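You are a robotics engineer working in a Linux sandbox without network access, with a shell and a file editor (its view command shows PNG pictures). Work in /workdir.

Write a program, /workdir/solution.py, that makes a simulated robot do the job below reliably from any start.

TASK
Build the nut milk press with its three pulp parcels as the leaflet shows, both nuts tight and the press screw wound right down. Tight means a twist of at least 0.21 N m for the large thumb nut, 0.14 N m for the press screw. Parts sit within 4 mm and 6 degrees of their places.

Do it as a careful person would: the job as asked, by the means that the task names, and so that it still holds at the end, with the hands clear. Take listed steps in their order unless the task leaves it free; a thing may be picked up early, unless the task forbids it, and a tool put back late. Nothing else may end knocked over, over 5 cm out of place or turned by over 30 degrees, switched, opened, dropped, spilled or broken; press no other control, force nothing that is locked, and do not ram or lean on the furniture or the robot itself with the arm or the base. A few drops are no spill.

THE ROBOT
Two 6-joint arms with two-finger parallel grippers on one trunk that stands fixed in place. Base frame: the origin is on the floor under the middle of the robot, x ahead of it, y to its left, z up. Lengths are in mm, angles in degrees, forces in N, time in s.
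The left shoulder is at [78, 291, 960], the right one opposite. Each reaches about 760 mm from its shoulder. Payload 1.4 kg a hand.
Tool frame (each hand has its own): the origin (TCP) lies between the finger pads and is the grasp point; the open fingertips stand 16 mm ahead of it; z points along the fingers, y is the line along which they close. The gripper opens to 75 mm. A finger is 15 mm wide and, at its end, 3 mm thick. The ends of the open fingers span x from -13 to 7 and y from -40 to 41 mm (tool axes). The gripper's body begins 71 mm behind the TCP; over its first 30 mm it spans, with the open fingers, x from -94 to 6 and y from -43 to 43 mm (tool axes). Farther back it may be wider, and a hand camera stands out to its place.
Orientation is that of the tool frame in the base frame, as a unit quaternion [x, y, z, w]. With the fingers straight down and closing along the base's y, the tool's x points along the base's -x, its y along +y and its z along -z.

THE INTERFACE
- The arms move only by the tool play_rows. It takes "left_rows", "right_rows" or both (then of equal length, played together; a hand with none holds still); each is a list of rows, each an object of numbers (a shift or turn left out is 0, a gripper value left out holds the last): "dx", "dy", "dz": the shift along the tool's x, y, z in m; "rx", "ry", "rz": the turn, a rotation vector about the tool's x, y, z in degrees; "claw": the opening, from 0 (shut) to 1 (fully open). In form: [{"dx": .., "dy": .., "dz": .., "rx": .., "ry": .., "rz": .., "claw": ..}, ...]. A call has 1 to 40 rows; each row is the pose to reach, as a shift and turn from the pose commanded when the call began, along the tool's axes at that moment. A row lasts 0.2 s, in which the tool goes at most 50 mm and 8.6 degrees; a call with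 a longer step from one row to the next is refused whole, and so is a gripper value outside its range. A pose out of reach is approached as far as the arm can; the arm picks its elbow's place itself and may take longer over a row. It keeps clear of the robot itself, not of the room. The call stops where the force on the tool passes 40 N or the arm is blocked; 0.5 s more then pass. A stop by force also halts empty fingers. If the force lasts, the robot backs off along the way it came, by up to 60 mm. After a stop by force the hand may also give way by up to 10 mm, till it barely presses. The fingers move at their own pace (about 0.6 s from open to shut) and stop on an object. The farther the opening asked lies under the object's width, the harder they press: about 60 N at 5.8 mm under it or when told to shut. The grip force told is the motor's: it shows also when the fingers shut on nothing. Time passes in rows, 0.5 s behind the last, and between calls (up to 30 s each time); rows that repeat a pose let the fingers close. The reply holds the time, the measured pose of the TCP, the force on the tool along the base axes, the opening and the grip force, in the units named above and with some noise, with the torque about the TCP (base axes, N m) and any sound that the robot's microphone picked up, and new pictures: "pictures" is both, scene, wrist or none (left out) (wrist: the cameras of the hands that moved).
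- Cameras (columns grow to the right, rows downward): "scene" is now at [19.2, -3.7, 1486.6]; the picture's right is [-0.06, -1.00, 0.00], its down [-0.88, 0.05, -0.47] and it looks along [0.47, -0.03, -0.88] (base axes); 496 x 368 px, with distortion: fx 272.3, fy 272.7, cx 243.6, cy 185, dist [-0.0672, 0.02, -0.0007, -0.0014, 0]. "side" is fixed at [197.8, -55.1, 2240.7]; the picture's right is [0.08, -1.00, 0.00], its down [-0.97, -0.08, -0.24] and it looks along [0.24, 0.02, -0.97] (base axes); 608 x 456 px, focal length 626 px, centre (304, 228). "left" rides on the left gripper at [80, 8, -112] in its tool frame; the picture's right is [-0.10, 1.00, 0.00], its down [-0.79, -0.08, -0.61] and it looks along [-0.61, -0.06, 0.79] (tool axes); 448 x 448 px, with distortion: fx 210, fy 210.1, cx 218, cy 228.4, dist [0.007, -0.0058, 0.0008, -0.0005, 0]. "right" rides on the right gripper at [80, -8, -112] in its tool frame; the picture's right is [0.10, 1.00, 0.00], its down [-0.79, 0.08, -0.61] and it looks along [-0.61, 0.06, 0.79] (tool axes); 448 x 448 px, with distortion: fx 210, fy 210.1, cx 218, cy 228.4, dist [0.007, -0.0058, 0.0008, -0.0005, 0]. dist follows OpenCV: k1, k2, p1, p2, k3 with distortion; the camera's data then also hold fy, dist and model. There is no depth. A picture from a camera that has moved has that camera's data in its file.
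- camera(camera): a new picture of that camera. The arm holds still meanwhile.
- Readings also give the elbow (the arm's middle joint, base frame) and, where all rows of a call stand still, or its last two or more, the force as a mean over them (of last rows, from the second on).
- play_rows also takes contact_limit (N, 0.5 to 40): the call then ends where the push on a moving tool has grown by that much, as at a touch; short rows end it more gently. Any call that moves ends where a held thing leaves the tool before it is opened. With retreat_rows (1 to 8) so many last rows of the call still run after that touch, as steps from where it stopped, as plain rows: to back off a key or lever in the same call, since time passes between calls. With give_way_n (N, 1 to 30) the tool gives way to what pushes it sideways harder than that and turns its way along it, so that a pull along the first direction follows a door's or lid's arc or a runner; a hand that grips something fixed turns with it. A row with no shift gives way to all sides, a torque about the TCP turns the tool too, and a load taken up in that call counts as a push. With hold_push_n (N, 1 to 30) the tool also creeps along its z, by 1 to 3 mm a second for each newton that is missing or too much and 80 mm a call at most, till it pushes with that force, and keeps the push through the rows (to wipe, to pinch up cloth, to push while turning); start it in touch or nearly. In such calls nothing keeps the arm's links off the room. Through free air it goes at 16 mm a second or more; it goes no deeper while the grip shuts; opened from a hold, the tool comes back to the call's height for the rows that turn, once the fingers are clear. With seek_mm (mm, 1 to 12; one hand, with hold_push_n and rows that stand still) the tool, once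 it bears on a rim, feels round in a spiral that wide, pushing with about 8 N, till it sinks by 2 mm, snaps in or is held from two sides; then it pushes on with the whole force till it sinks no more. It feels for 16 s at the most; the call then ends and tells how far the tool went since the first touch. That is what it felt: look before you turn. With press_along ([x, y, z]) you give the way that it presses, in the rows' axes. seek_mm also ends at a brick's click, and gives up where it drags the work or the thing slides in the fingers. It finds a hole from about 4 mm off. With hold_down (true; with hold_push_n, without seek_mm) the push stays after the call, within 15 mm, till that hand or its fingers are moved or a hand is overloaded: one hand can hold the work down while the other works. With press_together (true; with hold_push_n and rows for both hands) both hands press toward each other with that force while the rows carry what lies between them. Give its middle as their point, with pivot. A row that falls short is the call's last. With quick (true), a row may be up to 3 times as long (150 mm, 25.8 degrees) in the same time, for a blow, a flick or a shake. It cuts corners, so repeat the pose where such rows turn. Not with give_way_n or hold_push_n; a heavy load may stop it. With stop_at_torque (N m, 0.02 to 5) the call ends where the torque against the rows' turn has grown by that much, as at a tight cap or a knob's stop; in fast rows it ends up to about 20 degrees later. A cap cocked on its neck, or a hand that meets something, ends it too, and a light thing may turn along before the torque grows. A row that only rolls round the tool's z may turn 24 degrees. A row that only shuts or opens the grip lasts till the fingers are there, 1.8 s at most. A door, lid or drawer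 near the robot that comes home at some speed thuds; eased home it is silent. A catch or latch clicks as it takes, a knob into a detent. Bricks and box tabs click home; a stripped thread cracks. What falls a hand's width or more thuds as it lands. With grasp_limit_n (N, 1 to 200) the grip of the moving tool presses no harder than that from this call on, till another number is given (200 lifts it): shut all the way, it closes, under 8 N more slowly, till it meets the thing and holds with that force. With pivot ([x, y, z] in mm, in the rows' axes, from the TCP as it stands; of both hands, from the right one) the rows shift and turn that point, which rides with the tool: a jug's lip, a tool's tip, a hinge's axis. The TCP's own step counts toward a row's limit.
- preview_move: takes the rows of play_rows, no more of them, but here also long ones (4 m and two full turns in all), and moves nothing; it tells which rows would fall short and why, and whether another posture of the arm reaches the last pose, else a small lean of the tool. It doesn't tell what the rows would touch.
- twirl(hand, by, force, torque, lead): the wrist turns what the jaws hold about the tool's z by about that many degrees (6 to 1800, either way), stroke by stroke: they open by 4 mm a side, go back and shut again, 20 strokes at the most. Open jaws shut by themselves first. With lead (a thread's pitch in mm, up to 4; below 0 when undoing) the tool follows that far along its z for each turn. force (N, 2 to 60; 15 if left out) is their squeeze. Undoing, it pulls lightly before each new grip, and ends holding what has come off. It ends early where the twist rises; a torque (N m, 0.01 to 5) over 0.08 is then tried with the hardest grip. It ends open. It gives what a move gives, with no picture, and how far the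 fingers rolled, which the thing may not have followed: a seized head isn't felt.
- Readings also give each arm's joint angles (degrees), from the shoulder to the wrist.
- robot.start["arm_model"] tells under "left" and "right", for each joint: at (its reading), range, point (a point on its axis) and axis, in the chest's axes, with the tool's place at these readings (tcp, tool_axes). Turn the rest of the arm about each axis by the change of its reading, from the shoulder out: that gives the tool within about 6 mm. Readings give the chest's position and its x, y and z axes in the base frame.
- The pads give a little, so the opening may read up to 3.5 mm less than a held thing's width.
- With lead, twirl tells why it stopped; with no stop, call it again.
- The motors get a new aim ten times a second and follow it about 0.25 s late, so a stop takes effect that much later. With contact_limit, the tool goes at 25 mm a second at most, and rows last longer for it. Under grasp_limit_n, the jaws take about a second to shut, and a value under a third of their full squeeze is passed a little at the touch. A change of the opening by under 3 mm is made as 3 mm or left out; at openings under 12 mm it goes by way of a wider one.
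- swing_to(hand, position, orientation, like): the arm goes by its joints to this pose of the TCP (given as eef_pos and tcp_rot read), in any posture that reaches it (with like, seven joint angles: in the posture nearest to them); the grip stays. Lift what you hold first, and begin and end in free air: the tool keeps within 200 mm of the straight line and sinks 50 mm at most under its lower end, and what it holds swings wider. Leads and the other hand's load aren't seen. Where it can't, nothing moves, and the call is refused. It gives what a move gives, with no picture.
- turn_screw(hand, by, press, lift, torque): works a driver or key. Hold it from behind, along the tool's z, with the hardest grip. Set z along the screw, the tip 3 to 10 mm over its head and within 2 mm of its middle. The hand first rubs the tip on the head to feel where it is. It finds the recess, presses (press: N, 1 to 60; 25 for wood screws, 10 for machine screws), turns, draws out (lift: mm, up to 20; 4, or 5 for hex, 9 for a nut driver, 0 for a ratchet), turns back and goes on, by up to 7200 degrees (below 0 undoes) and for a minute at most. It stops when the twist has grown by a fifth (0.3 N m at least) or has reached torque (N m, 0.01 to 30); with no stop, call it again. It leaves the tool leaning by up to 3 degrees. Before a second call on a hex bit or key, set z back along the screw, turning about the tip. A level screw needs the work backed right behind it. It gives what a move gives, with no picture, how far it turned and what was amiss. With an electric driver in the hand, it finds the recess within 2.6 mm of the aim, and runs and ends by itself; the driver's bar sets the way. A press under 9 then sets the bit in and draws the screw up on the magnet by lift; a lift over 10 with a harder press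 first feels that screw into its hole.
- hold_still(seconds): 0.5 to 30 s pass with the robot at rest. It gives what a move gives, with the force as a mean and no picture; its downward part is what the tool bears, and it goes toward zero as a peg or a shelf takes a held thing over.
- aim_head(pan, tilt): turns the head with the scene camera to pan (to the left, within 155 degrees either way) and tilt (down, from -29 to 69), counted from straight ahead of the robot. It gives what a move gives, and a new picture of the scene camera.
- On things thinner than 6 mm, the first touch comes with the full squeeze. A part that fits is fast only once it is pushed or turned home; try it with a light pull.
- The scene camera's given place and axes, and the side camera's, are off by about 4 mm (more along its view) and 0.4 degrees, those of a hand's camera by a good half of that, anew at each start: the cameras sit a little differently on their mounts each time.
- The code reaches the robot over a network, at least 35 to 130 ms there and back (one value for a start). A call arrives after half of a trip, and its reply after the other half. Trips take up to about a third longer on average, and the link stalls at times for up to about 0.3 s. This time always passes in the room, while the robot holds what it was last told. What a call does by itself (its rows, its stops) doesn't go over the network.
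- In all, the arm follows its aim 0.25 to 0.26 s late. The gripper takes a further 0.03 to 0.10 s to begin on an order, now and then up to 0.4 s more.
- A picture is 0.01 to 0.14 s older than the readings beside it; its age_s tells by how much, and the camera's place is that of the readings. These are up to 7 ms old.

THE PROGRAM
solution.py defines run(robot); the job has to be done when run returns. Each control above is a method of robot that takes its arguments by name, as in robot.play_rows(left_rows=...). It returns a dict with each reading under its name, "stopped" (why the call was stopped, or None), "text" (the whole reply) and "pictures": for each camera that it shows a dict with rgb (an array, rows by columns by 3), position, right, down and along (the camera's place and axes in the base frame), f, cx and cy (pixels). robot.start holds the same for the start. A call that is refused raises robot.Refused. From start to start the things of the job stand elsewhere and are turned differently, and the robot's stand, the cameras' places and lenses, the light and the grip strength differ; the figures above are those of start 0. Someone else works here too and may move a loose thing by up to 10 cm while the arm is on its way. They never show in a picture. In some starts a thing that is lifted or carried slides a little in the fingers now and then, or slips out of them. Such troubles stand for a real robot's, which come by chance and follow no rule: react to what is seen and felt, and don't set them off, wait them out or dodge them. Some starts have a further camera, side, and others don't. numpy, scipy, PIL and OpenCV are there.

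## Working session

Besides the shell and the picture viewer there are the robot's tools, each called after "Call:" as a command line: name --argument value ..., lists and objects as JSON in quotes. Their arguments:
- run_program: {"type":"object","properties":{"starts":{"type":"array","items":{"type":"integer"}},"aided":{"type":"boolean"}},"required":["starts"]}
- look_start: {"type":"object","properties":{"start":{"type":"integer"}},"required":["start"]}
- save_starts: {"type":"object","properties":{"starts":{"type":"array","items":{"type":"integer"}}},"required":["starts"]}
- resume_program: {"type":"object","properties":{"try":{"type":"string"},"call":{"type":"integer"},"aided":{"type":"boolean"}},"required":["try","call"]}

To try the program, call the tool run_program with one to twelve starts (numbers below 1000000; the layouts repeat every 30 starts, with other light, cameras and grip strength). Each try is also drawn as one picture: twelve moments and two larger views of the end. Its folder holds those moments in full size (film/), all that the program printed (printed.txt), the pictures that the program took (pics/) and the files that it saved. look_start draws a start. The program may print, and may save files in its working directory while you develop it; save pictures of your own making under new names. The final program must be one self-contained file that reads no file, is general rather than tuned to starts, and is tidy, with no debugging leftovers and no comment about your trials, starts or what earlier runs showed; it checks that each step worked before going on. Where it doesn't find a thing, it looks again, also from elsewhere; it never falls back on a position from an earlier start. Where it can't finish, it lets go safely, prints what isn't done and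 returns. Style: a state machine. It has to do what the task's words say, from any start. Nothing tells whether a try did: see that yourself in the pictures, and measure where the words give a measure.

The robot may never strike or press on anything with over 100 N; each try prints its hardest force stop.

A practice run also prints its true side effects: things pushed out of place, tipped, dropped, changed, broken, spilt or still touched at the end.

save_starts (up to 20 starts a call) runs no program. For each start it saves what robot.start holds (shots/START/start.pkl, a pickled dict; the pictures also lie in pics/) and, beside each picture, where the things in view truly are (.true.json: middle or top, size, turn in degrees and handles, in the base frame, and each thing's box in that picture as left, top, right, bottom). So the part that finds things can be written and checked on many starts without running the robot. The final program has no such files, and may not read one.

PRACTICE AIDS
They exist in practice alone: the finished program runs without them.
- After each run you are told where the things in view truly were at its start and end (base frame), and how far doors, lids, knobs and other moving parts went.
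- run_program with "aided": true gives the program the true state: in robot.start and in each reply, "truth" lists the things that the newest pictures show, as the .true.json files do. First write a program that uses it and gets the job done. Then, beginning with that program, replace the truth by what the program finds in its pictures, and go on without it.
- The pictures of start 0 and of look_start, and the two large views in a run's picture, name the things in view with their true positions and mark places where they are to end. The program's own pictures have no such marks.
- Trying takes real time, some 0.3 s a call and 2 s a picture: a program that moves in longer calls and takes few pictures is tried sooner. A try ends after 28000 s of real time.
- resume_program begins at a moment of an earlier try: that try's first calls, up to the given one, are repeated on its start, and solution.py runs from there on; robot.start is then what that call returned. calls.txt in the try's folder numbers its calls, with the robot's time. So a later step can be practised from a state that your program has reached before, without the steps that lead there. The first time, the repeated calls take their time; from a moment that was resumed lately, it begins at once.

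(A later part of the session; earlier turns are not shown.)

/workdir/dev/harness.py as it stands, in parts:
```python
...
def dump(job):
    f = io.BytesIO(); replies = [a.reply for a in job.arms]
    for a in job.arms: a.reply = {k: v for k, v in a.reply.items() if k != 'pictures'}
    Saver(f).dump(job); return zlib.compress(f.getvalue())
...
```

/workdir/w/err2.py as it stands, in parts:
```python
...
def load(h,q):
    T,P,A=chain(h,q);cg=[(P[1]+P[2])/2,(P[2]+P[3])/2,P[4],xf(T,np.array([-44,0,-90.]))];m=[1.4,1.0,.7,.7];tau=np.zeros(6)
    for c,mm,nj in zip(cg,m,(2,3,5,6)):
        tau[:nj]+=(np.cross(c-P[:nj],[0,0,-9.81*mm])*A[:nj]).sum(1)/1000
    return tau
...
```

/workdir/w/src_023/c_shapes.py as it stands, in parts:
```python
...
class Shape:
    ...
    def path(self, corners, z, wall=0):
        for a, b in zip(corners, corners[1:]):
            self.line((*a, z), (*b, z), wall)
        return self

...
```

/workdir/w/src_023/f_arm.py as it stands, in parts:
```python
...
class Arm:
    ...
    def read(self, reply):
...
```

```bash
cd /workdir && cat src/d_wfind.py src/e_world.py
```

```text
# ------------------------------------------------------------------ finding parts by colour and outline

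class Look:
    """How many there are of a part, its outline at some height, and its tint against the table's."""

    def __init__(self, count, length, width, height, tint, spread):
        self.count, self.length, self.width, self.height = count, length, width, height
        self.tint, self.spread = np.float32(tint), np.float32(spread)


BEECH = (0.38, 0.67, 0.06), (0.4, 0.2, 0.07)
WALNUT = (-0.25, 0.55, -0.01), (0.35, 0.2, 0.06)
BRASS = (-0.1, 1.2, 0.3), (0.7, 0.5, 0.12)
STEEL = (0.55, 0.1, 0.01), (0.5, 0.12, 0.06)
LOOKS = {                               # large ones first; a width of 0 stands for a round part
    'base': Look(1, 240, 195, 20, (0, 0.81, 0.06), (0.6, 0.2, 0.08)),
    'rack': Look(2, 226, 56, 6, *BEECH),
    'board': Look(1, 226, 56, 8, *WALNUT),
    'bar': Look(1, 232, 34, 10, (0.04, 0.08, 0.28), (0.4, 0.15, 0.1)),
    'short rack': Look(1, 128, 56, 7, *BEECH),
    'parcel': Look(3, 100, 52, 12, (0.8, 0.16, 0.02), (0.22, 0.12, 0.06)),
    'pan': Look(1, 140, 96, 8, (0.43, 0.17, 0.04), (0.25, 0.1, 0.05)),
    'sieve': Look(1, 57, 0, 15, *BRASS),
    'cup': Look(1, 55, 0, 18, *STEEL),
    'block': Look(1, 36, 0, 10, (0.15, 0.8, -0.26), (0.45, 0.35, 0.1)),
    'screw': Look(1, 46, 0, 47, *WALNUT),
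    'holder': Look(1, 38, 0, 18, (0.3, 0.72, 0.06), (0.5, 0.2, 0.07)),
    'nut': Look(2, 30, 0, 10, *BRASS),
    'collar': Look(2, 22, 0, 5, *STEEL),
}


class Chart:
    """A view redrawn from above, as lightness, warmth and greenness against those of the table."""
    CELL, CORNER, CELLS = 2.5, np.array([170.0, -600.0]), (330, 640)
    GRID = CORNER + CELL * np.stack(np.meshgrid(*map(np.arange, CELLS), indexing='ij'), 2).reshape(-1, 2)
    AXES = np.float32([[1 / 3, 1, -0.5], [1 / 3, 0, 1], [1 / 3, -1, -0.5]])

    def __init__(self, view, table=None):
        self.view, self.tints = view, np.log(view.smooth + 6) @ self.AXES
        tints, seen = self.layer(0)
        middle = (np.abs(self.GRID - (500, 200)) < (230, 500)).all(1).reshape(self.CELLS)
        grey = seen & (middle if table is None else table) & (np.abs(tints[..., 1:] - (0.07, 0.02)) < (0.25, 0.08)).all(2)
        self.usable = grey.sum() > 300
        if self.usable:
            self.tints -= np.percentile(tints[grey], 40, axis=0).astype(np.float32)
            for _ in range(3):
                weight = np.exp(-0.5 * np.square(self.tints / np.float32([0.16, 0.09, 0.05])).sum(2)) * view.free
                sums = cv2.resize(np.dstack([self.tints * weight[..., None], weight]), None, fx=0.125, fy=0.125, interpolation=cv2.INTER_AREA)
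                sums = cv2.resize(cv2.GaussianBlur(sums, (0, 0), 2.5), weight.shape[::-1])
                self.tints -= sums[..., :3] / (sums[..., 3:] + 0.03)

    def layer(self, height):
        uv = self.view.pixels(np.c_[self.GRID, np.full(len(self.GRID), TABLE + height)]).reshape(*self.CELLS, 2).astype(np.float32)
        return cv2.remap(self.tints, uv, None, cv2.INTER_LINEAR), self.view.shows(uv)

    @classmethod
    def cell(cls, xy):
        return tuple(np.clip(np.round((xy - cls.CORNER) / cls.CELL), 0, np.subtract(cls.CELLS, 1)).astype(int).T)

    @staticmethod
    def bare(tints):
        lightness = np.where(tints[..., 0] > 0, 0.13, 0.3)
        return np.exp(-0.5 * ((tints[..., 0] / lightness) ** 2 + (tints[..., 1] / 0.12) ** 2 + (tints[..., 2] / 0.06) ** 2))

    def table(self):
        """The free cells of the table's top, and the outline of those that the leaflet covers."""
        tints, seen = self.layer(0)
        bare, spans = (self.bare(tints) > 0.6) & seen, []
        i, j = self.cell(np.array([550.0, 200.0]))
        for share, middle in ((bare[:, j - 200:j + 220].mean(1), i), (bare[i - 80:i + 100].mean(0), j)):
            off = np.nonzero(np.r_[0, cv2.dilate(share, np.ones((5, 1))).ravel()[1:-1], 0] < 0.07)[0]
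            spans.append(slice(off[off < middle - 40].max() + 3, off[off > middle + 100].min() - 2))
        top = np.zeros(self.CELLS, np.uint8)
        top[tuple(spans)] = 1
        white = cv2.morphologyEx(top * (self.likeness(LOOKS['parcel'], tints) > 0.4), cv2.MORPH_OPEN, np.ones((2, 2)))
        outline = max(cv2.findContours(white, cv2.RETR_EXTERNAL, cv2.CHAIN_APPROX_SIMPLE)[0], key=cv2.contourArea)
        leaflet = [cv2.convexHull(outline)] if cv2.contourArea(outline) * self.CELL ** 2 > 8000 else []
        cv2.fillPoly(top, leaflet, 0)
        return top > 0, [self.CORNER + self.CELL * hull[:, 0, ::-1] for hull in leaflet]

    @staticmethod
    def likeness(look, tints):
        return np.exp(-0.5 * np.square((tints - look.tint) / look.spread).sum(-1))

    def stencil(self, look, yaw):
        """Weights that average over a part's outline, and against that over a band round it."""
        n = int((np.hypot(look.length, look.width) / 2 + 16) / self.CELL)
        x, y = np.moveaxis(np.abs(np.stack(np.mgrid[-n:n + 1, -n:n + 1], 2) * self.CELL @ rot('z', yaw)[:2, :2]), 2, 0)
        out = np.maximum(x - look.length / 2, y - look.width / 2) if look.width else np.hypot(x, y) - look.length / 2
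        inside, band = np.clip(0.5 - out / 3, 0, 1), (out > 4) & (out < 13)
        return np.float32(inside / inside.sum() - band / band.sum()) / 2

    def candidates(self, kind, allowed, taken, former):
        """Scores (1 at best) and poses at which the part may lie; the former poses are among them."""
        look = LOOKS[kind]
        tints, seen = self.layer(look.height)
        like, bare = self.likeness(look, tints), self.bare(tints)
        vote = np.float32((like - bare) / (like + bare + 0.06) * seen)
        for corners in taken:
            eye = self.view.T[:3, 3]
            xy = eye[:2] + (corners - eye)[:, :2] * ((eye[2] - TABLE - look.height) / np.maximum(eye[2] - corners[:, 2:], 20))
            cv2.fillConvexPoly(vote, cv2.convexHull(np.int32((xy - self.CORNER) / self.CELL + 0.5)[:, ::-1].copy()), -0.4)
        yaws = np.arange(0, 180, 180 if not look.width else 5 if look.length > 200 else 10)
        scores = np.array([cv2.filter2D(vote, -1, self.stencil(look, yaw), borderType=cv2.BORDER_CONSTANT) for yaw in yaws])
        score = scores.max(0) * allowed
        peaks = (score > 0.3) & (score == cv2.dilate(score, np.ones((2 * int((look.width or look.length) / 2 / self.CELL) + 1,) * 2)))
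        found = [(score[self.cell(T[:2, 3])] * self.tint_fit(kind, T) ** 0.5, T) for T in former]
        for i, j in sorted(np.argwhere(peaks), key=lambda peak: -score[tuple(peak)])[:look.count + 4]:
            T = flat(*(self.CORNER + self.CELL * np.array([i, j])), TABLE, yaws[scores[:, i, j].argmax()])
            found.append((score[i, j] * self.tint_fit(kind, T) ** 0.5, T))
        return found

    def tint_fit(self, kind, T):
        """How well the colour at T suits the part (0 to 1)."""
        look = LOOKS[kind]
        x, y = np.mgrid[-1:1:9j, -1:1:9j].reshape(2, -1) * 0.42
        inside = np.hypot(x, y) < 0.45
        uv = self.view.pixels(apply(T, np.c_[x * look.length, y * (look.width or look.length), 0 * x + look.height][inside]))
        tints = cv2.remap(self.tints, uv[None].astype(np.float32), None, cv2.INTER_LINEAR)[0][self.view.shows(uv)]
        return np.percentile(self.likeness(look, tints) * (1 - self.bare(tints)), 70) if len(tints) else 0.0


def settle(view, shape, T, sigmas, blockers):
    """Lays a part's edges on those in the picture; gives how well and how closely they match, and the pose."""
    prior = np.diag(np.square(np.multiply(sigmas, [1, 1, 1, 1, 1, 1 if shape.period else 1e-3])))
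    for spread in (None, 1.6, 1.2, 0.9, 0.8):
        edges = Edges(view, shape, T, [(shape, T)] + blockers)
        if len(edges) < 8:
            return 0, 0, T
        uv, _, moves = edges.linearise(inv(view.T) @ T)
        if spread is None:
            T = T @ twist(best_shift(view, uv, edges.normals, moves, prior))
        else:
            offsets, trust = edges.match(uv, spread)
            T = T @ twist(np.linalg.solve(np.linalg.inv(prior) + moves.T @ (moves * trust[:, None]), moves.T @ (trust * offsets)))
    return trust.mean(), np.mean(trust * np.exp(-offsets ** 2)), T


# ------------------------------------------------------------------ what is known of the scene

LYING = np.array([1.0, 1.0, 0.02, 0.01, 0.01, 1.0])        # how a thing on the table may be off, per mm or degree


class Thing:
    """A part. T is its pose in the room, or in the tool's frame while an arm holds it."""

    def __init__(self, kind, T, slots):
        self.kind, self.T, self.slots = kind, T, slots
        self.arm = None
        self.lost = False              # it is not where it was last seen
        self.fitted = False            # it has its place on the press
        self.quality = None            # how well its edges matched in the newest picture; None if not in view

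    @property
    def shape(self):
        return self.arm and SHAPES.get('held ' + self.kind) or SHAPES[self.kind]

    @property
    def place(self):
        return self.arm.pose @ self.T if self.arm else self.T


class World:
    """One Kalman filter over the poses of all things and the errors of the arms, fed with edges in pictures."""
    POINTS_PER_THING = 40

    def __init__(self):
        self.things, self.table = [], None
        self.near_edge, self.wall, self.leaflet = None, 720.0, []
        self.cov = np.zeros((0, 0))

    def allot(self, sigmas):
        n = len(self.cov)
        self.cov = np.pad(self.cov, (0, len(sigmas)))
        slots = slice(n, n + len(sigmas))
        self.forget(slots, sigmas)
        return slots

    def forget(self, slots, sigmas):
        self.cov[slots] = self.cov[:, slots] = 0
        self.cov[slots, slots] = np.diag(np.square(sigmas))

    def add(self, kind, T, doubt):
        thing = Thing(kind, T, self.allot(np.ones(6)))
        self.things.append(thing)
        self.put(thing, T, LYING * doubt)
        return thing

    def put(self, thing, T, sigmas, arm=None):
        thing.T, thing.arm, thing.lost = T, arm, False
        self.forget(thing.slots, np.multiply(sigmas, [1, 1, 1, 1, 1, 1 if thing.shape.period else 1e-3]))

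    def doubt(self, things, sigmas, frame=None):
        """Allows for a shift and turn that these things have made together, in this frame or in that of the first."""
        spread = np.zeros((len(self.cov), 6))
        for thing in things:
            link = inv(thing.T) @ (things[0].T if frame is None else frame)
            for k in range(6):
                spread[thing.slots, k] = untwist(link @ twist(np.eye(6)[k] * 0.01) @ inv(link)) * 100 * sigmas[k]
        self.cov += spread @ spread.T

    def of_kind(self, kind):
        return [thing for thing in self.things if thing.kind == kind]

    @property
    def known(self):
        return [thing for thing in self.things if not thing.lost]

    def missing(self, kind):
        return LOOKS[kind].count - sum(thing.kind == kind for thing in self.known)

    @property
    def base(self):
        return self.of_kind('base')[0]

    @property
    def press(self):
        return [self.base] + [thing for thing in self.things if thing.fitted]

    def search(self, view, head=False):
        """Looks in a picture for the things that are lost or not yet found."""
        if not any(map(self.missing, LOOKS)):
            return
        chart = Chart(view, self.table)
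        if not chart.usable:
            return
        if self.table is None:
            self.table, self.leaflet = chart.table()
            top = Chart.GRID[self.table.ravel()]
            self.near_edge, self.wall = top[:, 0].min(), top[:, 1].max() + 4
        for oblong in (True, False):
            blockers, found = [(thing.shape, thing.place) for thing in self.known], []
            taken = [piece for shape, T in blockers for piece in shape.pieces(T)]
            for kind, look in LOOKS.items():
                former = [thing.T for thing in self.of_kind(kind) if thing.lost and not thing.fitted]
                for score, T in chart.candidates(kind, self.table, taken, former) if self.missing(kind) and bool(look.width) == oblong else ():
                    yaws = {'base': (0, 90, 180, 270), 'pan': (0, 180), 'screw': (0, 15, 30, 45)}.get(kind, (0,)) if score > 0.35 else ()
                    sigmas = LYING * [5, 5, 0.5, 1, 1, 3] * (1.8 if kind == 'base' else 1)
                    found += [(score * quality ** 2, kind, U) for quality, _, U in
                              (settle(view, SHAPES[kind], T @ flat(0, 0, 0, yaw), sigmas, blockers) for yaw in yaws)]
            for merit, kind, T in sorted(found, key=lambda each: -each[0]):
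                if merit > (0.3 if kind == 'collar' else 0.25) and self.missing(kind) and self.vacant(kind, T):
                    self.found(kind, T, 9 if head else 5)

    def trim_table(self):
        """The floor may look like the table: keeps to where the things show that there is table."""
        self.near_edge = max(self.near_edge, min(thing.shape.footprint(thing.T)[:, 0].min() for thing in self.things) - 28)
        self.table &= (Chart.GRID[:, 0] >= self.near_edge).reshape(Chart.CELLS)

    def best_fit(self, view, thing, starts, sigmas):
        """Fits a thing afresh from each of these poses; gives the quality, closeness and pose of the closest fit."""
        blockers = [(other.shape, other.place) for other in self.known if other is not thing]
        return max((settle(view, thing.shape, T, sigmas, blockers) for T in starts), key=lambda fit: fit[1])

    def found(self, kind, T, slack):
        """Enters a find. One that is within slack of where a lost thing was only confirms that."""
        lost = [thing for thing in self.of_kind(kind) if thing.lost]
        thing = min(lost, key=lambda thing: gap(thing.T, T)[0]) if lost else self.add(kind, T, 1)
        turn = wrap(yaw_of(T) - yaw_of(thing.T), thing.shape.period) if thing.shape.period else 0
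        if not lost or gap(thing.T, T)[0] > slack or abs(turn) > slack * 0.7:
            self.move(thing, flat(*T[:2, 3], TABLE, yaw_of(thing.T) + turn), slack * 0.45)
        thing.lost = thing.fitted = False

    def move(self, thing, T, doubt):
        """Sets a thing anew on the table; the base takes the fitted parts along."""
        group, motion = self.press if thing.kind == 'base' else [thing], T @ inv(thing.T)
        for each in group:
            self.put(each, motion @ each.T, LYING * 0.4)
        self.doubt(group, LYING * [doubt, doubt, 1, 1, 1, doubt / 2 * bool(thing.shape.period)])

    def vacant(self, kind, T):
        outline = SHAPES[kind].footprint(T)
        return all(cv2.intersectConvexConvex(outline, thing.shape.footprint(thing.T))[0] < 0.15 * cv2.contourArea(outline)
                   for thing in self.known if not (thing.arm or thing.fitted) and {kind, thing.kind} != {'screw', 'holder'})

    def correct(self, change, arm):
        for thing in self.things:
            thing.T = thing.T @ twist(change[thing.slots])
        for each in arm.both:
            each.errors += change[each.slots]

    def edges(self, view, arm, things):
        places = {thing: view.T @ inv(arm.mount) @ thing.T if thing.arm is arm else thing.place for thing in self.known}
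        blockers = [(thing.shape, T) for thing, T in places.items()]
        found = {}
        for thing in things:
            edges = Edges(view, thing.shape, places[thing], blockers)
            if len(edges) >= np.clip(thing.shape.size[0] / 6 * min(1, edges.scale), 8, 30) and thing.shape.size[0] * edges.scale > 9:
                found[thing] = edges
        return found

    def observe(self, view, arm, q):
        """Fits all things in a picture that the arm's camera took at the joint angles q."""
        for thing in self.things:
            thing.quality = None
            if not thing.arm:
                self.cov[thing.slots, thing.slots] += np.diag(np.square(LYING * [0.1, 0.1, 1, 1, 1, 0.04]))
        arm.age_errors(q)
        camera = np.zeros((6, len(self.cov)))
        camera[:, arm.slots] = arm.camera_derivatives(q)
        things = [thing for thing in self.known if thing.arm in (None, arm)]
        total = np.zeros(len(self.cov))

        def step(change):
            self.correct(change, arm)
            total[:] += change
            view.T = arm.true_pose(q) @ arm.mount

        def rows(thing, edges):
            uv, by_camera, by_thing = edges.linearise(inv(arm.mount if thing.arm else view.T) @ thing.T)
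            moves = (by_camera * (not thing.arm)) @ camera
            moves[:, thing.slots] = by_thing
            return uv, moves

        step(total * 0)
        seen = self.edges(view, arm, things)
        standing = [(edges, thing.T) for thing, edges in seen.items() if not thing.arm]
        if standing:
            spread = camera @ self.cov @ camera.T
            turn = locate(view, standing, spread + np.diag([1, 1, 1, 0.02, 0.02, 0.02]))
            if turn @ np.linalg.solve(spread, turn) > 25:
                arm.doubt()
            step(self.cov @ camera.T @ np.linalg.solve(camera @ self.cov @ camera.T, turn))
        for spread in (2.2, None, 2, 1.4, 1.1, 0.9, 0.8, 0.8):
            if spread in (2.2, None, 1.4):
                seen = self.edges(view, arm, things)
            if spread is None:
                for thing, edges in seen.items():
                    uv, moves = rows(thing, edges)
                    own, shift = self.cov[thing.slots, thing.slots], np.zeros(len(total))
                    if thing.arm or not thing.fitted:
                        shift[thing.slots] = best_shift(view, uv, edges.normals, moves[:, thing.slots], own * 0.6)
                        step(shift)
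                continue
            info, pull = np.zeros_like(self.cov), np.zeros(len(total))
            for thing, edges in seen.items():
                uv, moves = rows(thing, edges)
                offsets, trust = edges.match(uv, spread)
                thing.quality = trust.mean()
                noise = (0.55 / edges.scale) ** 2 + (0.3 * edges.scale) ** 2 + (0.4 * spread) ** 2
                share = min(1, self.POINTS_PER_THING * np.sqrt(thing.shape.size[0] / 100) / len(edges))
                weights = trust * share * np.clip((thing.quality - 0.45) / 0.17, 0, 1) / noise
                used = np.r_[arm.slots, thing.slots]
                info[np.ix_(used, used)] += moves[:, used].T @ (moves[:, used] * weights[:, None])
                pull += moves.T @ (weights * offsets)
            after = np.linalg.solve(np.eye(len(total)) + self.cov @ info, self.cov)
            step(after @ (pull + info @ total) - total)
        self.cov = (after + after.T) / 2
```

```bash
cd /workdir && cat src/c_shapes.py src/b_kinematics.py
```

```text
# ------------------------------------------------------------------ shapes of the parts and of the hand

class Shape:
    """Boxes and upright tubes, with points along their edges. The origin is under the middle."""
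    SPACING = 3.0

    def __init__(self, period=180.0, skin=0.25):
        self.period = period                      # the turn after which it looks the same; 0 if round
        self.skin = skin                          # how far its solids may stand out of its true surface
        self.boxes, self.tubes = [], []
        self.points, self.tangents = np.zeros((0, 3)), np.zeros((0, 3))
        self.walls = np.zeros(0)                  # for points at a wall's foot, the height of that wall
        self.curves = np.zeros((0, 4, 3))         # points in rounded parts: middle, axis, two radii that span the arc

    def add(self, points, tangents, wall):
        self.points, self.tangents = np.vstack([self.points, points]), np.vstack([self.tangents, tangents])
        self.walls = np.r_[self.walls, np.full(len(points), wall)]
        return self

    def line(self, a, b, wall=0, spacing=SPACING):
        a, b = np.array(a, float), np.array(b, float)
        length = np.linalg.norm(b - a)
        n = max(2, int(length / spacing))
        return self.add(a + np.outer((np.arange(n) + 0.5) / n, b - a), np.tile((b - a) / length, (n, 1)), wall)

    def path(self, corners, z, wall=0):
        for a, b in zip(corners, corners[1:]):
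            self.line((*a, z), (*b, z), wall)
        return self

    def loop(self, xy, z, wall=0):
        ahead = np.roll(xy, -1, axis=0) - np.roll(xy, 1, axis=0)
        return self.add(np.c_[xy, np.full(len(xy), z)], np.pad(ahead / np.linalg.norm(ahead, axis=1)[:, None], ((0, 0), (0, 1))), wall)

    def circle(self, x, y, z, radius, wall=0):
        a = np.linspace(0, 2 * np.pi, max(16, int(2 * np.pi * radius / self.SPACING)), endpoint=False)
        return self.loop((x, y) + radius * np.c_[np.cos(a), np.sin(a)], z, wall)

    def solid(self, *bounds):
        self.boxes.append(np.array(bounds, float).reshape(3, 2))
        return self

    def box(self, y, length, width, low, high, foot=True):
        corners = [(i * length / 2, y + j * width / 2) for i, j in ((-1, -1), (1, -1), (1, 1), (-1, 1))]
        for z in (high, low)[:1 + foot]:
            self.path(corners + corners[:1], z, high - z)
        if high - low > 30:
            for corner in corners:
                self.line((*corner, low), (*corner, high))
        return self.solid(-length / 2, length / 2, y - width / 2, y + width / 2, low, high)

    def rounded(self, a, b, first, second):
        """Part of a cylinder round the line from a to b, between two radii at right angles."""
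        line = Shape().line(a, b)
        self.curves = np.vstack([self.curves, [(p, t, first, second) for p, t in zip(line.points, line.tangents)]])
        return self

    def cushion(self, length, width, height, radius, shade):
        """A box with rounded edges. Its outline is that of the lit part, above the height shade."""
        half, middle = np.diag([length, width, height - shade]) / 2 - radius * np.eye(3), np.array([0, 0, (height + shade) / 2])
        for axis, first, second in ((0, 1, 2), (1, 2, 0), (2, 0, 1)):
            for i, j in ((-1, -1), (-1, 1), (1, -1), (1, 1)):
                corner = middle + i * half[first] + j * half[second]
                self.rounded(corner - half[axis], corner + half[axis], i * radius * np.eye(3)[first], j * radius * np.eye(3)[second])
        return self.solid(-length / 2, length / 2, -width / 2, width / 2, 0, height)

    def tube(self, x, y, inner, outer, low, high, foot=True, top=True):
        for radius, z, drawn in ((outer, high, top), (inner, high, top and inner), (outer, low, foot)):
            if drawn:
                self.circle(x, y, z, radius, high - z)
        for i, j in ((-1, -1), (-1, 1), (1, -1), (1, 1)) if high - low > 5 else ():
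            self.rounded((x, y, low), (x, y, high), (i * outer, 0, 0), (0, j * outer, 0))
        self.tubes.append((x, y, inner, outer, low, high))
        return self

    def edges(self, eye):
        """Edge points, their directions and walls, with the outlines of the rounded parts as seen from eye."""
        middle, axis, first, second = self.curves.transpose(1, 0, 2)
        square = (first ** 2).sum(1)
        a, b = (((eye - middle) * radius).sum(1) / square for radius in (first, second))
        outlines, directions = [], []
        for side in (-1, 1):
            angle = np.arctan2(b, a) + side * np.arccos(np.minimum(1 / np.hypot(a, b), 1))
            on_arc = angle % (2 * np.pi) < np.pi / 2
            outlines.append((middle + np.cos(angle)[:, None] * first + np.sin(angle)[:, None] * second)[on_arc])
            directions.append(axis[on_arc])
        points = np.vstack([self.points] + outlines)
        return points, np.vstack([self.tangents] + directions), np.pad(self.walls, (0, len(points) - len(self.walls)))

    def hides(self, eye, points):
        skin, rays = self.skin, points - eye
        rays[np.abs(rays) < 1e-9] = 1e-9
        hidden = np.zeros(len(points), bool)
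        for box in self.boxes:
            a, b = (box[:, 0] + skin - eye) / rays, (box[:, 1] - skin - eye) / rays
            hidden |= np.maximum(np.minimum(a, b).max(1), 0) < np.minimum(np.maximum(a, b).min(1), 1)
        for x, y, inner, outer, low, high in self.tubes:
            a, b = (low + skin - eye[2]) / rays[:, 2], (high - skin - eye[2]) / rays[:, 2]
            first, last = np.maximum(np.minimum(a, b), 0), np.minimum(np.maximum(a, b), 1)
            off, run = eye[:2] - (x, y), rays[:, :2]
            nearest = np.clip(-(run @ off) / (run ** 2).sum(1), first, last)
            r = [np.linalg.norm(off + t[:, None] * run, axis=1) for t in (nearest, first, last)]
            hidden |= (first < last) & (r[0] < outer - skin) & (np.maximum(r[1], r[2]) > inner + skin * (inner > 0))
        return hidden

    def pieces(self, T):
        """The corners of its boxes and tubes, when it stands at T."""
        rim = np.array([(np.cos(a), np.sin(a), 0) for a in np.arange(16) * np.pi / 8])
        tubes = [np.vstack([rim * outer + (x, y, z) for z in (low, high)]) for x, y, _, outer, low, high in self.tubes]
        return [apply(T, corners) for corners in [box_corners(box) for box in self.boxes] + tubes]

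    def footprint(self, T):
        return cv2.convexHull(np.float32(np.vstack(self.pieces(T))[:, :2]))[:, 0]

    @cached_property
    def outline(self):
        """Points round its footprint, as complex numbers."""
        corners = self.footprint(np.eye(4)) @ (1, 1j)
        return np.concatenate([np.linspace(a, b, int(abs(b - a) / 20) + 1, endpoint=False) for a, b in zip(corners, np.roll(corners, 1))])

    @cached_property
    def corners(self):
        return np.vstack(self.pieces(np.eye(4)))

    @cached_property
    def surface(self):
        """Points spread over its edges."""
        return np.vstack([self.points[::2], self.curves[:, 0] + self.curves[:, 2] + self.curves[:, 3]])

    @cached_property
    def size(self):
        return np.ptp(self.corners, axis=0)


POST_X, POST_Y, RING_Y = 97.0, 28.0, -61.8
SHOULDER_Z, STUD_Z = 178.0, 212.0


def make_shapes():
    """A soft or chamfered part shows another outline in the hand than where it lies."""
    base = Shape(360).box(0, 240, 195, 0, 13.6).box(POST_Y, 158, 112, 13.6, 67.5)
    base.tube(0, RING_Y, 28.2, 31.2, 13.6, 19.4, foot=False).circle(0, RING_Y, 13.6, 28.2, wall=6)
    base.tubes += [(i * x, POST_Y + j * y, 0, 2.5, 67.5, 74) for x, y in ((74, 30), (50, 52)) for i in (-1, 1) for j in (-1, 1)]
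    rack, short = Shape().box(0, 226, 56, 0, 8), Shape().box(0, 128, 56, 0, 10)
    board = Shape().box(0, 226, 56, 0, 11.5).tube(0, 0, 20.5, 23.3, 11.5, 16, foot=False)
    bar = Shape().box(0, 232, 34, 0, 14).circle(0, 0, 14, 10.6).circle(0, 0, 14, 6.4)
    for x in (-POST_X, POST_X):
        base.tube(x, POST_Y, 0, 7.3, 13.6, SHOULDER_Z, foot=False).tube(x, POST_Y, 0, 3.7, SHOULDER_Z, STUD_Z - 0.5, foot=False)
        rack.circle(x, 0, 8, 8.4)
        board.circle(x, 0, 11.5, 8.4)
        bar.circle(x, 0, 14, 4.6)
    for y in (-19.2, -16.2, -7.4, -4.4, 4.4, 7.4, 16.2, 19.2):
        rack.line((-78, y, 8), (78, y, 8), spacing=16)
        short.line((-64, y, 10), (64, y, 10), spacing=16)
    pan = Shape(360).solid(-70, 70, -48, 48, 0, 2).solid(-70, 70, 46, 48, 0, 17).solid(-10, 10, -84, -48, 0, 2)
    for side in (-1, 1):
        for inset in (0, 2):
            x, y = side * (70 - inset), 48 - inset
            pan.path([(side * 10, -y), (x, -y), (x, y), (0, y)], 17)
            pan.line((side * (10 - inset), -48, 10.5), (side * (10 - inset), -84, 10.5))
        pan.path([(0, -84), (side * 10, -84), (side * 10, -48), (side * 70, -48), (side * 70, 48), (0, 48)], 0, 9)
        pan.solid(*sorted((side * 68, side * 70)), -48, 48, 0, 17).solid(*sorted((side * 10, side * 70)), -48, -46, 0, 17)
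        pan.solid(*sorted((side * 8, side * 10)), -84, -48, 0, 10.5)
    cup = Shape(0).circle(0, 0, 36, 27.6).circle(0, 0, 36, 25.3).circle(0, 0, 0, 24.7)
    cup.tubes += [(0, 0, 0, 24.7, 0, 14), (0, 0, 25.3, 27.6, 14, 36)]
    screw = Shape(60, skin=2.7).tube(0, 0, 0, 4.8, 0, 40, top=False)
    screw.tubes.append((0, 0, 0, 24, 37.5, 55))
    for z in (53, 40):
        screw.loop([(22.7 + 1.3 * np.cos(6 * a)) * np.array([np.cos(a), np.sin(a)]) for a in np.arange(48) * np.pi / 24], z, 53 - z)
    return {
        'base': base, 'pan': pan, 'rack': rack, 'short rack': short, 'board': board, 'bar': bar, 'screw': screw, 'cup': cup,
        'parcel': Shape(skin=2).cushion(98.5, 51.6, 16.5, 4.2, 7), 'held parcel': Shape(skin=2).cushion(98.2, 50.6, 16, 4.2, 0),
        'block': Shape(0).tube(0, 0, 0, 18.2, 0, 16), 'held block': Shape(0).tube(0, 0, 0, 17.6, 0, 16),
        'sieve': Shape(0).tube(0, 0, 25.4, 28.6, 12, 24).tube(0, 0, 22, 24.6, 0, 12, foot=False, top=False).circle(0, 0, 1.5, 16.3),
        'collar': Shape(0).tube(0, 0, 4.2, 11, 0, 8, foot=False),
        'nut': Shape(0).tube(0, 0, 4.2, 14.5, 5.8, 15).tube(0, 0, 0, 7, 0, 5.8, foot=False, top=False),
        'holder': Shape(0).tube(0, 0, 6.5, 19, 0, 24),
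    }


SHAPES = make_shapes()

# Cross-sections of a finger, from its tip back: z, least x, greatest x, thickness.
FINGER = np.array([[16, -5.8, 5.7, 2.8], [-3, -21.5, 5, 6.6], [-11, -26, 5.3, 8.2], [-25, -35.1, 6, 12.8],
                   [-41, -60, 7, 20], [-52, -94, 7, 27], [-68, -94, 7, 28]])
# Least and greatest x, y and z of the rails and of the motor behind them.
PALM = np.array([[[-94, 8], [-47, 47], [-102, -67]], [[-75, -14], [-31, 31], [-200, -102]]], float)


def finger_pieces(opening):
    """The corners of the convex pieces that make up both fingers."""
    return [np.array([(x, side * (opening / 2 + y), z) for z, x0, x1, thick in FINGER[i:i + 2] for x in (x0, x1) for y in (0, thick)])
            for side in (-1, 1) for i in range(len(FINGER) - 1)]


def finger_outline(opening):
    """The edges that the hand's own camera sees of the open fingers."""
    shape, seen = Shape(), FINGER - (2, 0, 0, 0)
    for side in (-1, 1):
        inner = [(x0, side * opening / 2, z) for z, x0, _, _ in seen[:4]]
        outer = [(x1, side * (opening / 2 + thick), z) for z, _, x1, thick in seen[:5]]
        corners = inner[::-1] + [(seen[0, 2], side * opening / 2, seen[0, 0])] + outer
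        for a, b in zip(corners, corners[1:]):
            shape.line(a, b)
    return shape


def box_corners(box):
    return np.array([(x, y, z) for x in box[0] for y in box[1] for z in box[2]])


def camera_mount(side):
    return pose(rot('z', 90 + 5.62 * side) @ rot('x', -37.67), (79.6, 8.0 * side, -112.0))


# ------------------------------------------------------------------ arm kinematics

UPPER_ARM, FOREARM, WRIST_LINK = 264.0, np.array([245.0, 0.0, 60.0]), 74.0
SHOULDER = np.array([20.0, 0.0, 0.0])
WRIST_TO_TCP = np.array([44.0, 0.0, 166.3])
JOINT_LOW = np.array([-135.0, -85, 41, -86, -86, -116])       # the elbow is unsteady when it is straighter
JOINT_HIGH = np.array([135.0, 115, 158, 85.7, 86, 116])
STIFFNESS = np.radians([80.0, 80, 80, 10, 10, 10])            # N m per degree
FRICTION = np.array([0.35, 1.6, 1.0, 1.25, 1.15, 0.8])        # how far each joint trails its aim
SAG = np.array([0.0, -0.25, -0.3, 0.0, 0.0, 0.0])
PLAY = np.array([0.11, 0, 0, 0, 0.05, 0])                     # half the slack between a motor and its link
STILL = np.array([0.03, 0.03, 0.03, 0.05, 0.06, 0.12])        # steps too small to bother a joint with


def chain(root, q):
    """The tool pose, and a point on and the direction of each joint's axis."""
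    R = rot('z', q[0])
    points, axes = [root, root + R @ SHOULDER], [R[:, 2]] + 3 * [R[:, 1]]
    R = R @ rot('y', q[1])
    points.append(points[-1] + UPPER_ARM * R[:, 2])
    R = R @ rot('y', q[2] - 90)
    points.append(points[-1] + R @ FOREARM)
    R = R @ rot('y', q[3] - 90)
    points += 2 * [points[-1] - WRIST_LINK * R[:, 2]]
    axes.append(R[:, 0])
    R = R @ rot('x', q[4]) @ DOWN @ rot('z', q[5])
    axes.append(R[:, 2])
    return pose(R, points[-1] + R @ WRIST_TO_TCP), np.array(points), np.array(axes)


def forward(root, q):
    return chain(root, q)[0]


def jacobian(root, q):
    """Tool shift (m) and turn (rad) for one radian of each joint."""
    T, points, axes = chain(root, q)
    return np.vstack([np.cross(axes, T[:3, 3] - points).T / 1000, axes.T])


def inverse(root, T):
    """Joint angles of the elbow-up posture; None beyond the arm's length."""
    wrist = T[:3, 3] - T[:3, :3] @ WRIST_TO_TCP - root
    swing = bearing(wrist)
    R = rot('z', -swing) @ T[:3, :3]
    side = np.degrees(np.arcsin(np.clip(R[1, 2], -1, 1)))
    pitch = np.degrees(np.arctan2(-R[0, 2], -R[2, 2]))
    roll = bearing(((rot('y', pitch) @ rot('x', side) @ DOWN).T @ R)[:, 0])
    out = np.hypot(wrist[0], wrist[1]) - SHOULDER[0] + WRIST_LINK * np.sin(np.radians(pitch))
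    up = wrist[2] + WRIST_LINK * np.cos(np.radians(pitch))
    lower = np.linalg.norm(FOREARM)
    cosine = (out ** 2 + up ** 2 - UPPER_ARM ** 2 - lower ** 2) / (2 * UPPER_ARM * lower)
    if abs(cosine) > 1:
        return None
    bend = np.arccos(cosine)
    lift = np.degrees(np.arctan2(out, up) - np.arctan2(lower * np.sin(bend), UPPER_ARM + lower * cosine))
    elbow = np.degrees(bend + np.arctan2(FOREARM[2], FOREARM[0]))
    return np.array([swing, lift, elbow, pitch + 180 - lift - elbow, side, roll])


def room_of(q):
    """How far each joint is from its limits. A stretched arm is unsteady with the wrist bent right down."""
    return np.minimum(q - JOINT_LOW, JOINT_HIGH - q - (0, 0, 0, 0.12 * max(0, 55 - q[2]), 0, 0))


def within_limits(q, margin=0.0):
    return q is not None and room_of(q).min() >= margin
```

```bash
cd /workdir && cat dev/load.py && ls runs 2>/dev/null | head; ls; cat dev/harness.py
```

```text
import sys,glob,json,pickle,time;sys.path.insert(0,'/workdir/dev')
for f in sorted(glob.glob('/workdir/src/*.py'))+['/workdir/dev/harness.py']: exec(compile(open(f).read(),f,'exec'))
from plot import *
np.set_printoptions(precision=2,suppress=True,linewidth=200)
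KIND={'press base':'base','catch cup':'cup','brass sieve':'sieve','drip pan':'pan','short drain rack':'short rack','pulp parcel':'parcel','long press rack':'rack','pressing board':'board','red thrust block':'block','green cross bar':'bar','steel collar':'collar','large thumb nut':'nut'}
def truth(s):
    th={}
    for f in glob.glob(f'/workdir/shots/{s%30}/pics/*.true.json'):
        for t in json.load(open(f))['things']: th[(t['name'],tuple(t['centre']))]=t
    return [(KIND[t['name']],flat(*t['centre'][:2],TABLE,t['yaw'])@flat(0,18*(t['name']=='drip pan'))) for t in th.values()]
def bright(rgb,z=2,gain=.7): return cv2.resize((255*(rgb/255.)**gain).astype(np.uint8),None,fx=z,fy=z,interpolation=cv2.INTER_CUBIC)
def overlay(view,items,z=2,gain=.7):
    im=bright(view.rgb,z,gain)
    e=cv2.resize(view.free,None,fx=z,fy=z,interpolation=0);im[(cv2.dilate(e,np.ones((2,2)))>e)]=(0,0,255)
    for sh,T in items:
        ed=Edges(view,sh,T,items)
        for p in view.pixels(apply(T,ed.points)): cv2.circle(im,tuple(np.round(((p+.5)*z-.5)*16).astype(int)),int(6*z),(0,255,255),-1,cv2.LINE_AA,4)
    return im
class Run:
    def __init__(s,name):
        s.dir=glob.glob(f'/workdir/runs/{name}*')[0]; d=pickle.load(open(s.dir+'/log.pkl','rb')); s.log=d['log']; s.points=d['points']; s.sent=d.get('sent'); s.looked={l[0]:l for l in d['looked']}; s.calls={e[3]:e for e in s.log[1:]}
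    def job(s,i):
        class R: Refused=KeyError
        return undump(s.points[i][2],R)
    def view(s,call):
        (c,p),=s.calls[call][2]['pictures'].items(); v=View(dict(p,rgb=cv2.imdecode(p['rgb'],1)))
        if call in s.looked:
            _,v.name,v.q,v.opening,v.T,v.mount,v.things=s.looked[call]
            v.blank([apply(inv(v.mount),p) for p in finger_pieces(v.opening)+[box_corners(b)+(0,0,6) for b in PALM]],2)
        return v
    def pics(s): return [c for c,e in s.calls.items() if e[2].get('pictures')]
    def show(s,call,z=1.4,over=True,crop=None):
        v=s.view(call); im=overlay(v,[(SHAPES[t[0]],t[1]) for t in v.things],z) if over and call in s.looked else bright(v.rgb,z)
        if crop: im=np.ascontiguousarray(im[int(crop[1]*z):int(crop[3]*z),int(crop[0]*z):int(crop[2]*z)])
        cv2.putText(im,str(call),(4,16),0,.6,(255,255,0),2); return im
    def rows(s,a,b,arm='left'):
        for c in range(a,b+1):
            if c in s.calls and arm+'_eef_pos' in s.calls[c][2]:
                name,kw,rep,_=s.calls[c]; print(c,name,len(kw.get(arm+'_rows',[])),rep[arm+'_eef_pos'],[j for i,j in enumerate(rep[arm+'_joint angles']) if i!=2],rep[arm+'_force'],rep[arm+'_wrist_torque'],rep[arm+'_opening'],rep[arm+'_gripper_force'],rep['stopped'] or '')
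def replay(r,upto=30):
    """The survey of a logged run, done anew."""
    class R: start=r.log[0][2]; Refused=KeyError
    J=Job(R); views={'left':[],'right':[]}
    for name,kw,rep,c in r.log[1:upto+1]:
        if name=='aim_head': J.world.search(r.view(c),head=True)
        elif name=='camera':
            arm=getattr(J,kw['camera']); v=r.view(c); v.free[2:-2,2:-2]=1; v.q,v.opening=arm.q,arm.opening; views[arm.name].append(v)
        else:
            for arm in J.arms: arm.read(rep)
    for arm in (J.right,J.left):
        arm.find_mount(views[arm.name])
        for v in views[arm.name]: J.world.search(arm.take_in(v))
    return J
def ortho(view,T,z,xr,yr,k=4):
    xs,ys=np.arange(xr[0],xr[1],1/k),np.arange(yr[1],yr[0],-1/k); X,Y=np.meshgrid(xs,ys)
    uv=view.pixels(apply(T,np.c_[X.ravel(),Y.ravel(),np.full(X.size,z)])).reshape(*X.shape,2).astype(np.float32)
    im=cv2.remap(bright(view.rgb,1),uv[...,0],uv[...,1],cv2.INTER_CUBIC)
    for x in np.arange(np.ceil(xr[0]/10)*10,xr[1],10):
        for y in np.arange(np.ceil(yr[0]/10)*10,yr[1],10): cv2.circle(im,(int((x-xr[0])*k),int((yr[1]-y)*k)),2 if x==0 or y==0 else 1,(0,255,255),-1)
    return im
def true_things(r,c):
    return [(KIND[t['name']],flat(*t['centre'][:2],t['foot_top_z'][0],t['yaw'])@flat(0,18*(t['name']=='drip pan')),t['tilt']) for t in r.calls[c][2]['truth'] if t['name'] in KIND]
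def true_on_seat(r,c,step):
    th=true_things(r,c); base=[T for k,T,_ in th if k=='base']
    if not base: return None
    seat=base[0]@step.seat; near=sorted([(np.linalg.norm(T[:3,3]-seat[:3,3]),i) for i,(k,T,_) in enumerate(th) if k==step.kind])
    if not near: return None
    _,T,tilt=th[near[0][1]]; U=inv(seat)@T
    return np.r_[U[:3,3],wrap(yaw_of(U),180) if SHAPES[step.kind].period>=180 else 0,tilt]
003_start2
004_start0
005_start32
005_start62
006_start62
007_start0
007_start1
008_start0
009_start1
010_start62
__pycache__
dev
pics
runs
shots
solution.py
src
start0
w


# ---- development harness
import sys, pickle, time, traceback, io, zlib, base64
np.set_printoptions(precision=1, suppress=True, linewidth=220)
class Logged:
    def __init__(s, robot, calls=0):
        s._r = robot; s.log = [('start', {}, robot.start)]; s.start = robot.start; s.Refused = robot.Refused; s.calls = calls; s.clock = 0
    def __getattr__(s, name):
        f = getattr(s._r, name)
        def call(**kw):
            s.calls += 1
            rep = f(**kw); s.clock = rep.get('clock', s.clock)
            odd = {k: v for k, v in rep.items() if k not in s.start and k not in ('text', 'pictures', 'stopped') and 'mean' not in k and 'allow a' not in k and k != 'taken'}
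            if odd and OUT is not sys.stdout: print('     ~', s.calls, str(odd)[:260], file=OUT)
            s.log.append((name, kw, dict(rep, pictures={c: dict(p, rgb=cv2.imencode('.png', p['rgb'])[1]) for c, p in (rep.get('pictures') or {}).items()}), s.calls)); return rep
        return call
class Saver(pickle.Pickler):
    def persistent_id(s, o):
        if isinstance(o, Logged) or (isinstance(o, type) and o.__name__ == "R"): return ('robot',)
        if isinstance(o, Shape): return ('shape', [k for k, v in SHAPES.items() if v is o][0])
        if isinstance(o, Grasp): return [('grasp', k, g.hold.x, g.hold.y, g.T.round(1).tolist()) for k, v in GRASPS.items() for g in v if g is o][0]
        if isinstance(o, type) and globals().get(o.__name__) is o: return ('class', o.__name__)
class Loader(pickle.Unpickler):
    def persistent_load(s, p):
        if p[0] == 'robot': return s.robot
        if p[0] == 'shape': return SHAPES[p[1]]
        if p[0] == 'class': return globals()[p[1]]
        return min(GRASPS[p[1]], key=lambda g: np.abs((g.T - p[4]) * [30, 30, 30, 1]).sum())
def dump(job):
    f = io.BytesIO(); replies = [a.reply for a in job.arms]
    for a in job.arms: a.reply = {k: v for k, v in a.reply.items() if k != 'pictures'}
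    Saver(f).dump(job); return zlib.compress(f.getvalue())
def undump(data, robot):
    l = Loader(io.BytesIO(zlib.decompress(data))); l.robot = robot; return l.load()
POINTS, LOOKED, ROBOT, OUT = [], [], None, sys.stdout
def note(*words):
    print(f'<{ROBOT.calls}>' if ROBOT else '', *words, flush=True)
    if OUT is not sys.stdout: print(*words, file=OUT)
def trace(*words):
    if callable(words[0]):
        job = words[0].__self__
        if ROBOT: POINTS.append((job.robot.calls, words[0].__name__, dump(job)))
        words = (f'[{len(POINTS) - 1}] {words[0].__name__} step {job.done}' + (f' call {job.robot.calls} t {job.robot.clock:.0f} real {time.time() - T0:.0f}' if ROBOT else ''),)
    print(*[f'{w:.2f}' if isinstance(w, (float, np.floating)) else w for w in words], flush=True, file=OUT)
T0 = time.time()
_take_in = Arm.take_in
def take_in(arm, view):
    _take_in(arm, view)
    if ROBOT: LOOKED.append((view.call, arm.name, view.q, view.opening, view.T, arm.mount, [(t.kind, t.place, t.quality, bool(t.arm), t.fitted) for t in arm.world.known]))
    return view
Arm.take_in = take_in
_view, _send, SENT = Arm.view, Arm.send, {}
def view_(arm):
    view = _view(arm); view.call = ROBOT.calls; return view
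def send_(arm, aims, *a, **k):
    try: _send(arm, aims, *a, **k)
    finally: SENT[ROBOT.calls] = (arm.name, np.array(aims), arm.q, arm.pose, arm.held and arm.held.place, sys._getframe(1).f_code.co_name + '<' + sys._getframe(2).f_code.co_name)
Arm.view, Arm.send = view_, send_
RESUME = None
def main(job, state): job.run(state)
def run(robot):
    global ROBOT, T0, OUT
    OUT = open('trace.txt', 'w')
    T0 = time.time(); R = ROBOT = Logged(robot, RESUME[0] if RESUME else 0)
    try:
        if RESUME:
            job = undump(base64.b64decode(RESUME[2]), R); state = getattr(job, RESUME[1])
            for step, new in zip(job.steps, leaflet()): step.__dict__.update({k: v for k, v in new.__dict__.items() if k not in ('thing', 'heights', 'fits') or k not in step.__dict__})
            job.__dict__.setdefault('errand', None)
            for arm in job.arms: arm.__dict__.setdefault('adrift', False); arm.__dict__.setdefault('shunned', [])
        else: job = Job(R); state = job.wake
        main(job, state)
    except Exception: traceback.print_exc(limit=-2)
    print('END', job.done); OUT.close()
    pickle.dump(dict(log=R.log, points=POINTS, looked=LOOKED, sent=SENT), open('log.pkl', 'wb'))
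```

```bash
cd /workdir && export OMP_NUM_THREADS=1 OPENBLAS_NUM_THREADS=1 && ls runs | tail -50 | tr '\n' ' ' && cat > dev/firsts.py <<'E'
# caches the first head picture of each logged run
exec(open('/workdir/dev/load.py').read())
import os
out={}
if os.path.exists('/workdir/w/firsts.pkl'): out=pickle.load(open('/workdir/w/firsts.pkl','rb'))
for d in sorted(glob.glob('/workdir/runs/0[12]*')):
    n=os.path.basename(d)
    if n in out or not os.path.exists(d+'/log.pkl'): continue
    try: log=pickle.load(open(d+'/log.pkl','rb'))['log']
    except Exception as e: continue
    e=[e for e in log[1:8] if e[0]=='aim_head']
    if e: out[n]=e[0][2]['pictures']['scene']
pickle.dump(out,open('/workdir/w/firsts.pkl','wb'))
print(len(out),sorted({int(n.split('start')[1])%30 for n in out}))
E
time python dev/firsts.py
```

```text
016_start39 016_start46 017_start2 017_start40 017_start46 017_start63 018_start31 018_start34 018_start36 018_start40 018_start46 019_start36 020_start100 020_start101 020_start90 020_start91 020_start92 020_start93 020_start94 020_start95 020_start96 020_start97 020_start98 020_start99 021_start102 021_start103 021_start104 021_start105 021_start106 021_start107 021_start108 021_start109 021_start110 021_start111 021_start112 021_start113 022_start0 022_start1 023_start114 023_start115 023_start116 023_start117 023_start118 023_start119 023_start120 023_start121 023_start122 023_start123 023_start124 023_start125 59 [0, 1, 2, 3, 4, 5, 6, 7, 8, 9, 10, 11, 12, 13, 14, 15, 16, 17, 18, 19, 20, 21, 22, 23, 24, 25, 26, 27, 28, 29]
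real	0m15.822s
user	0m10.734s
sys	0m3.762s
```

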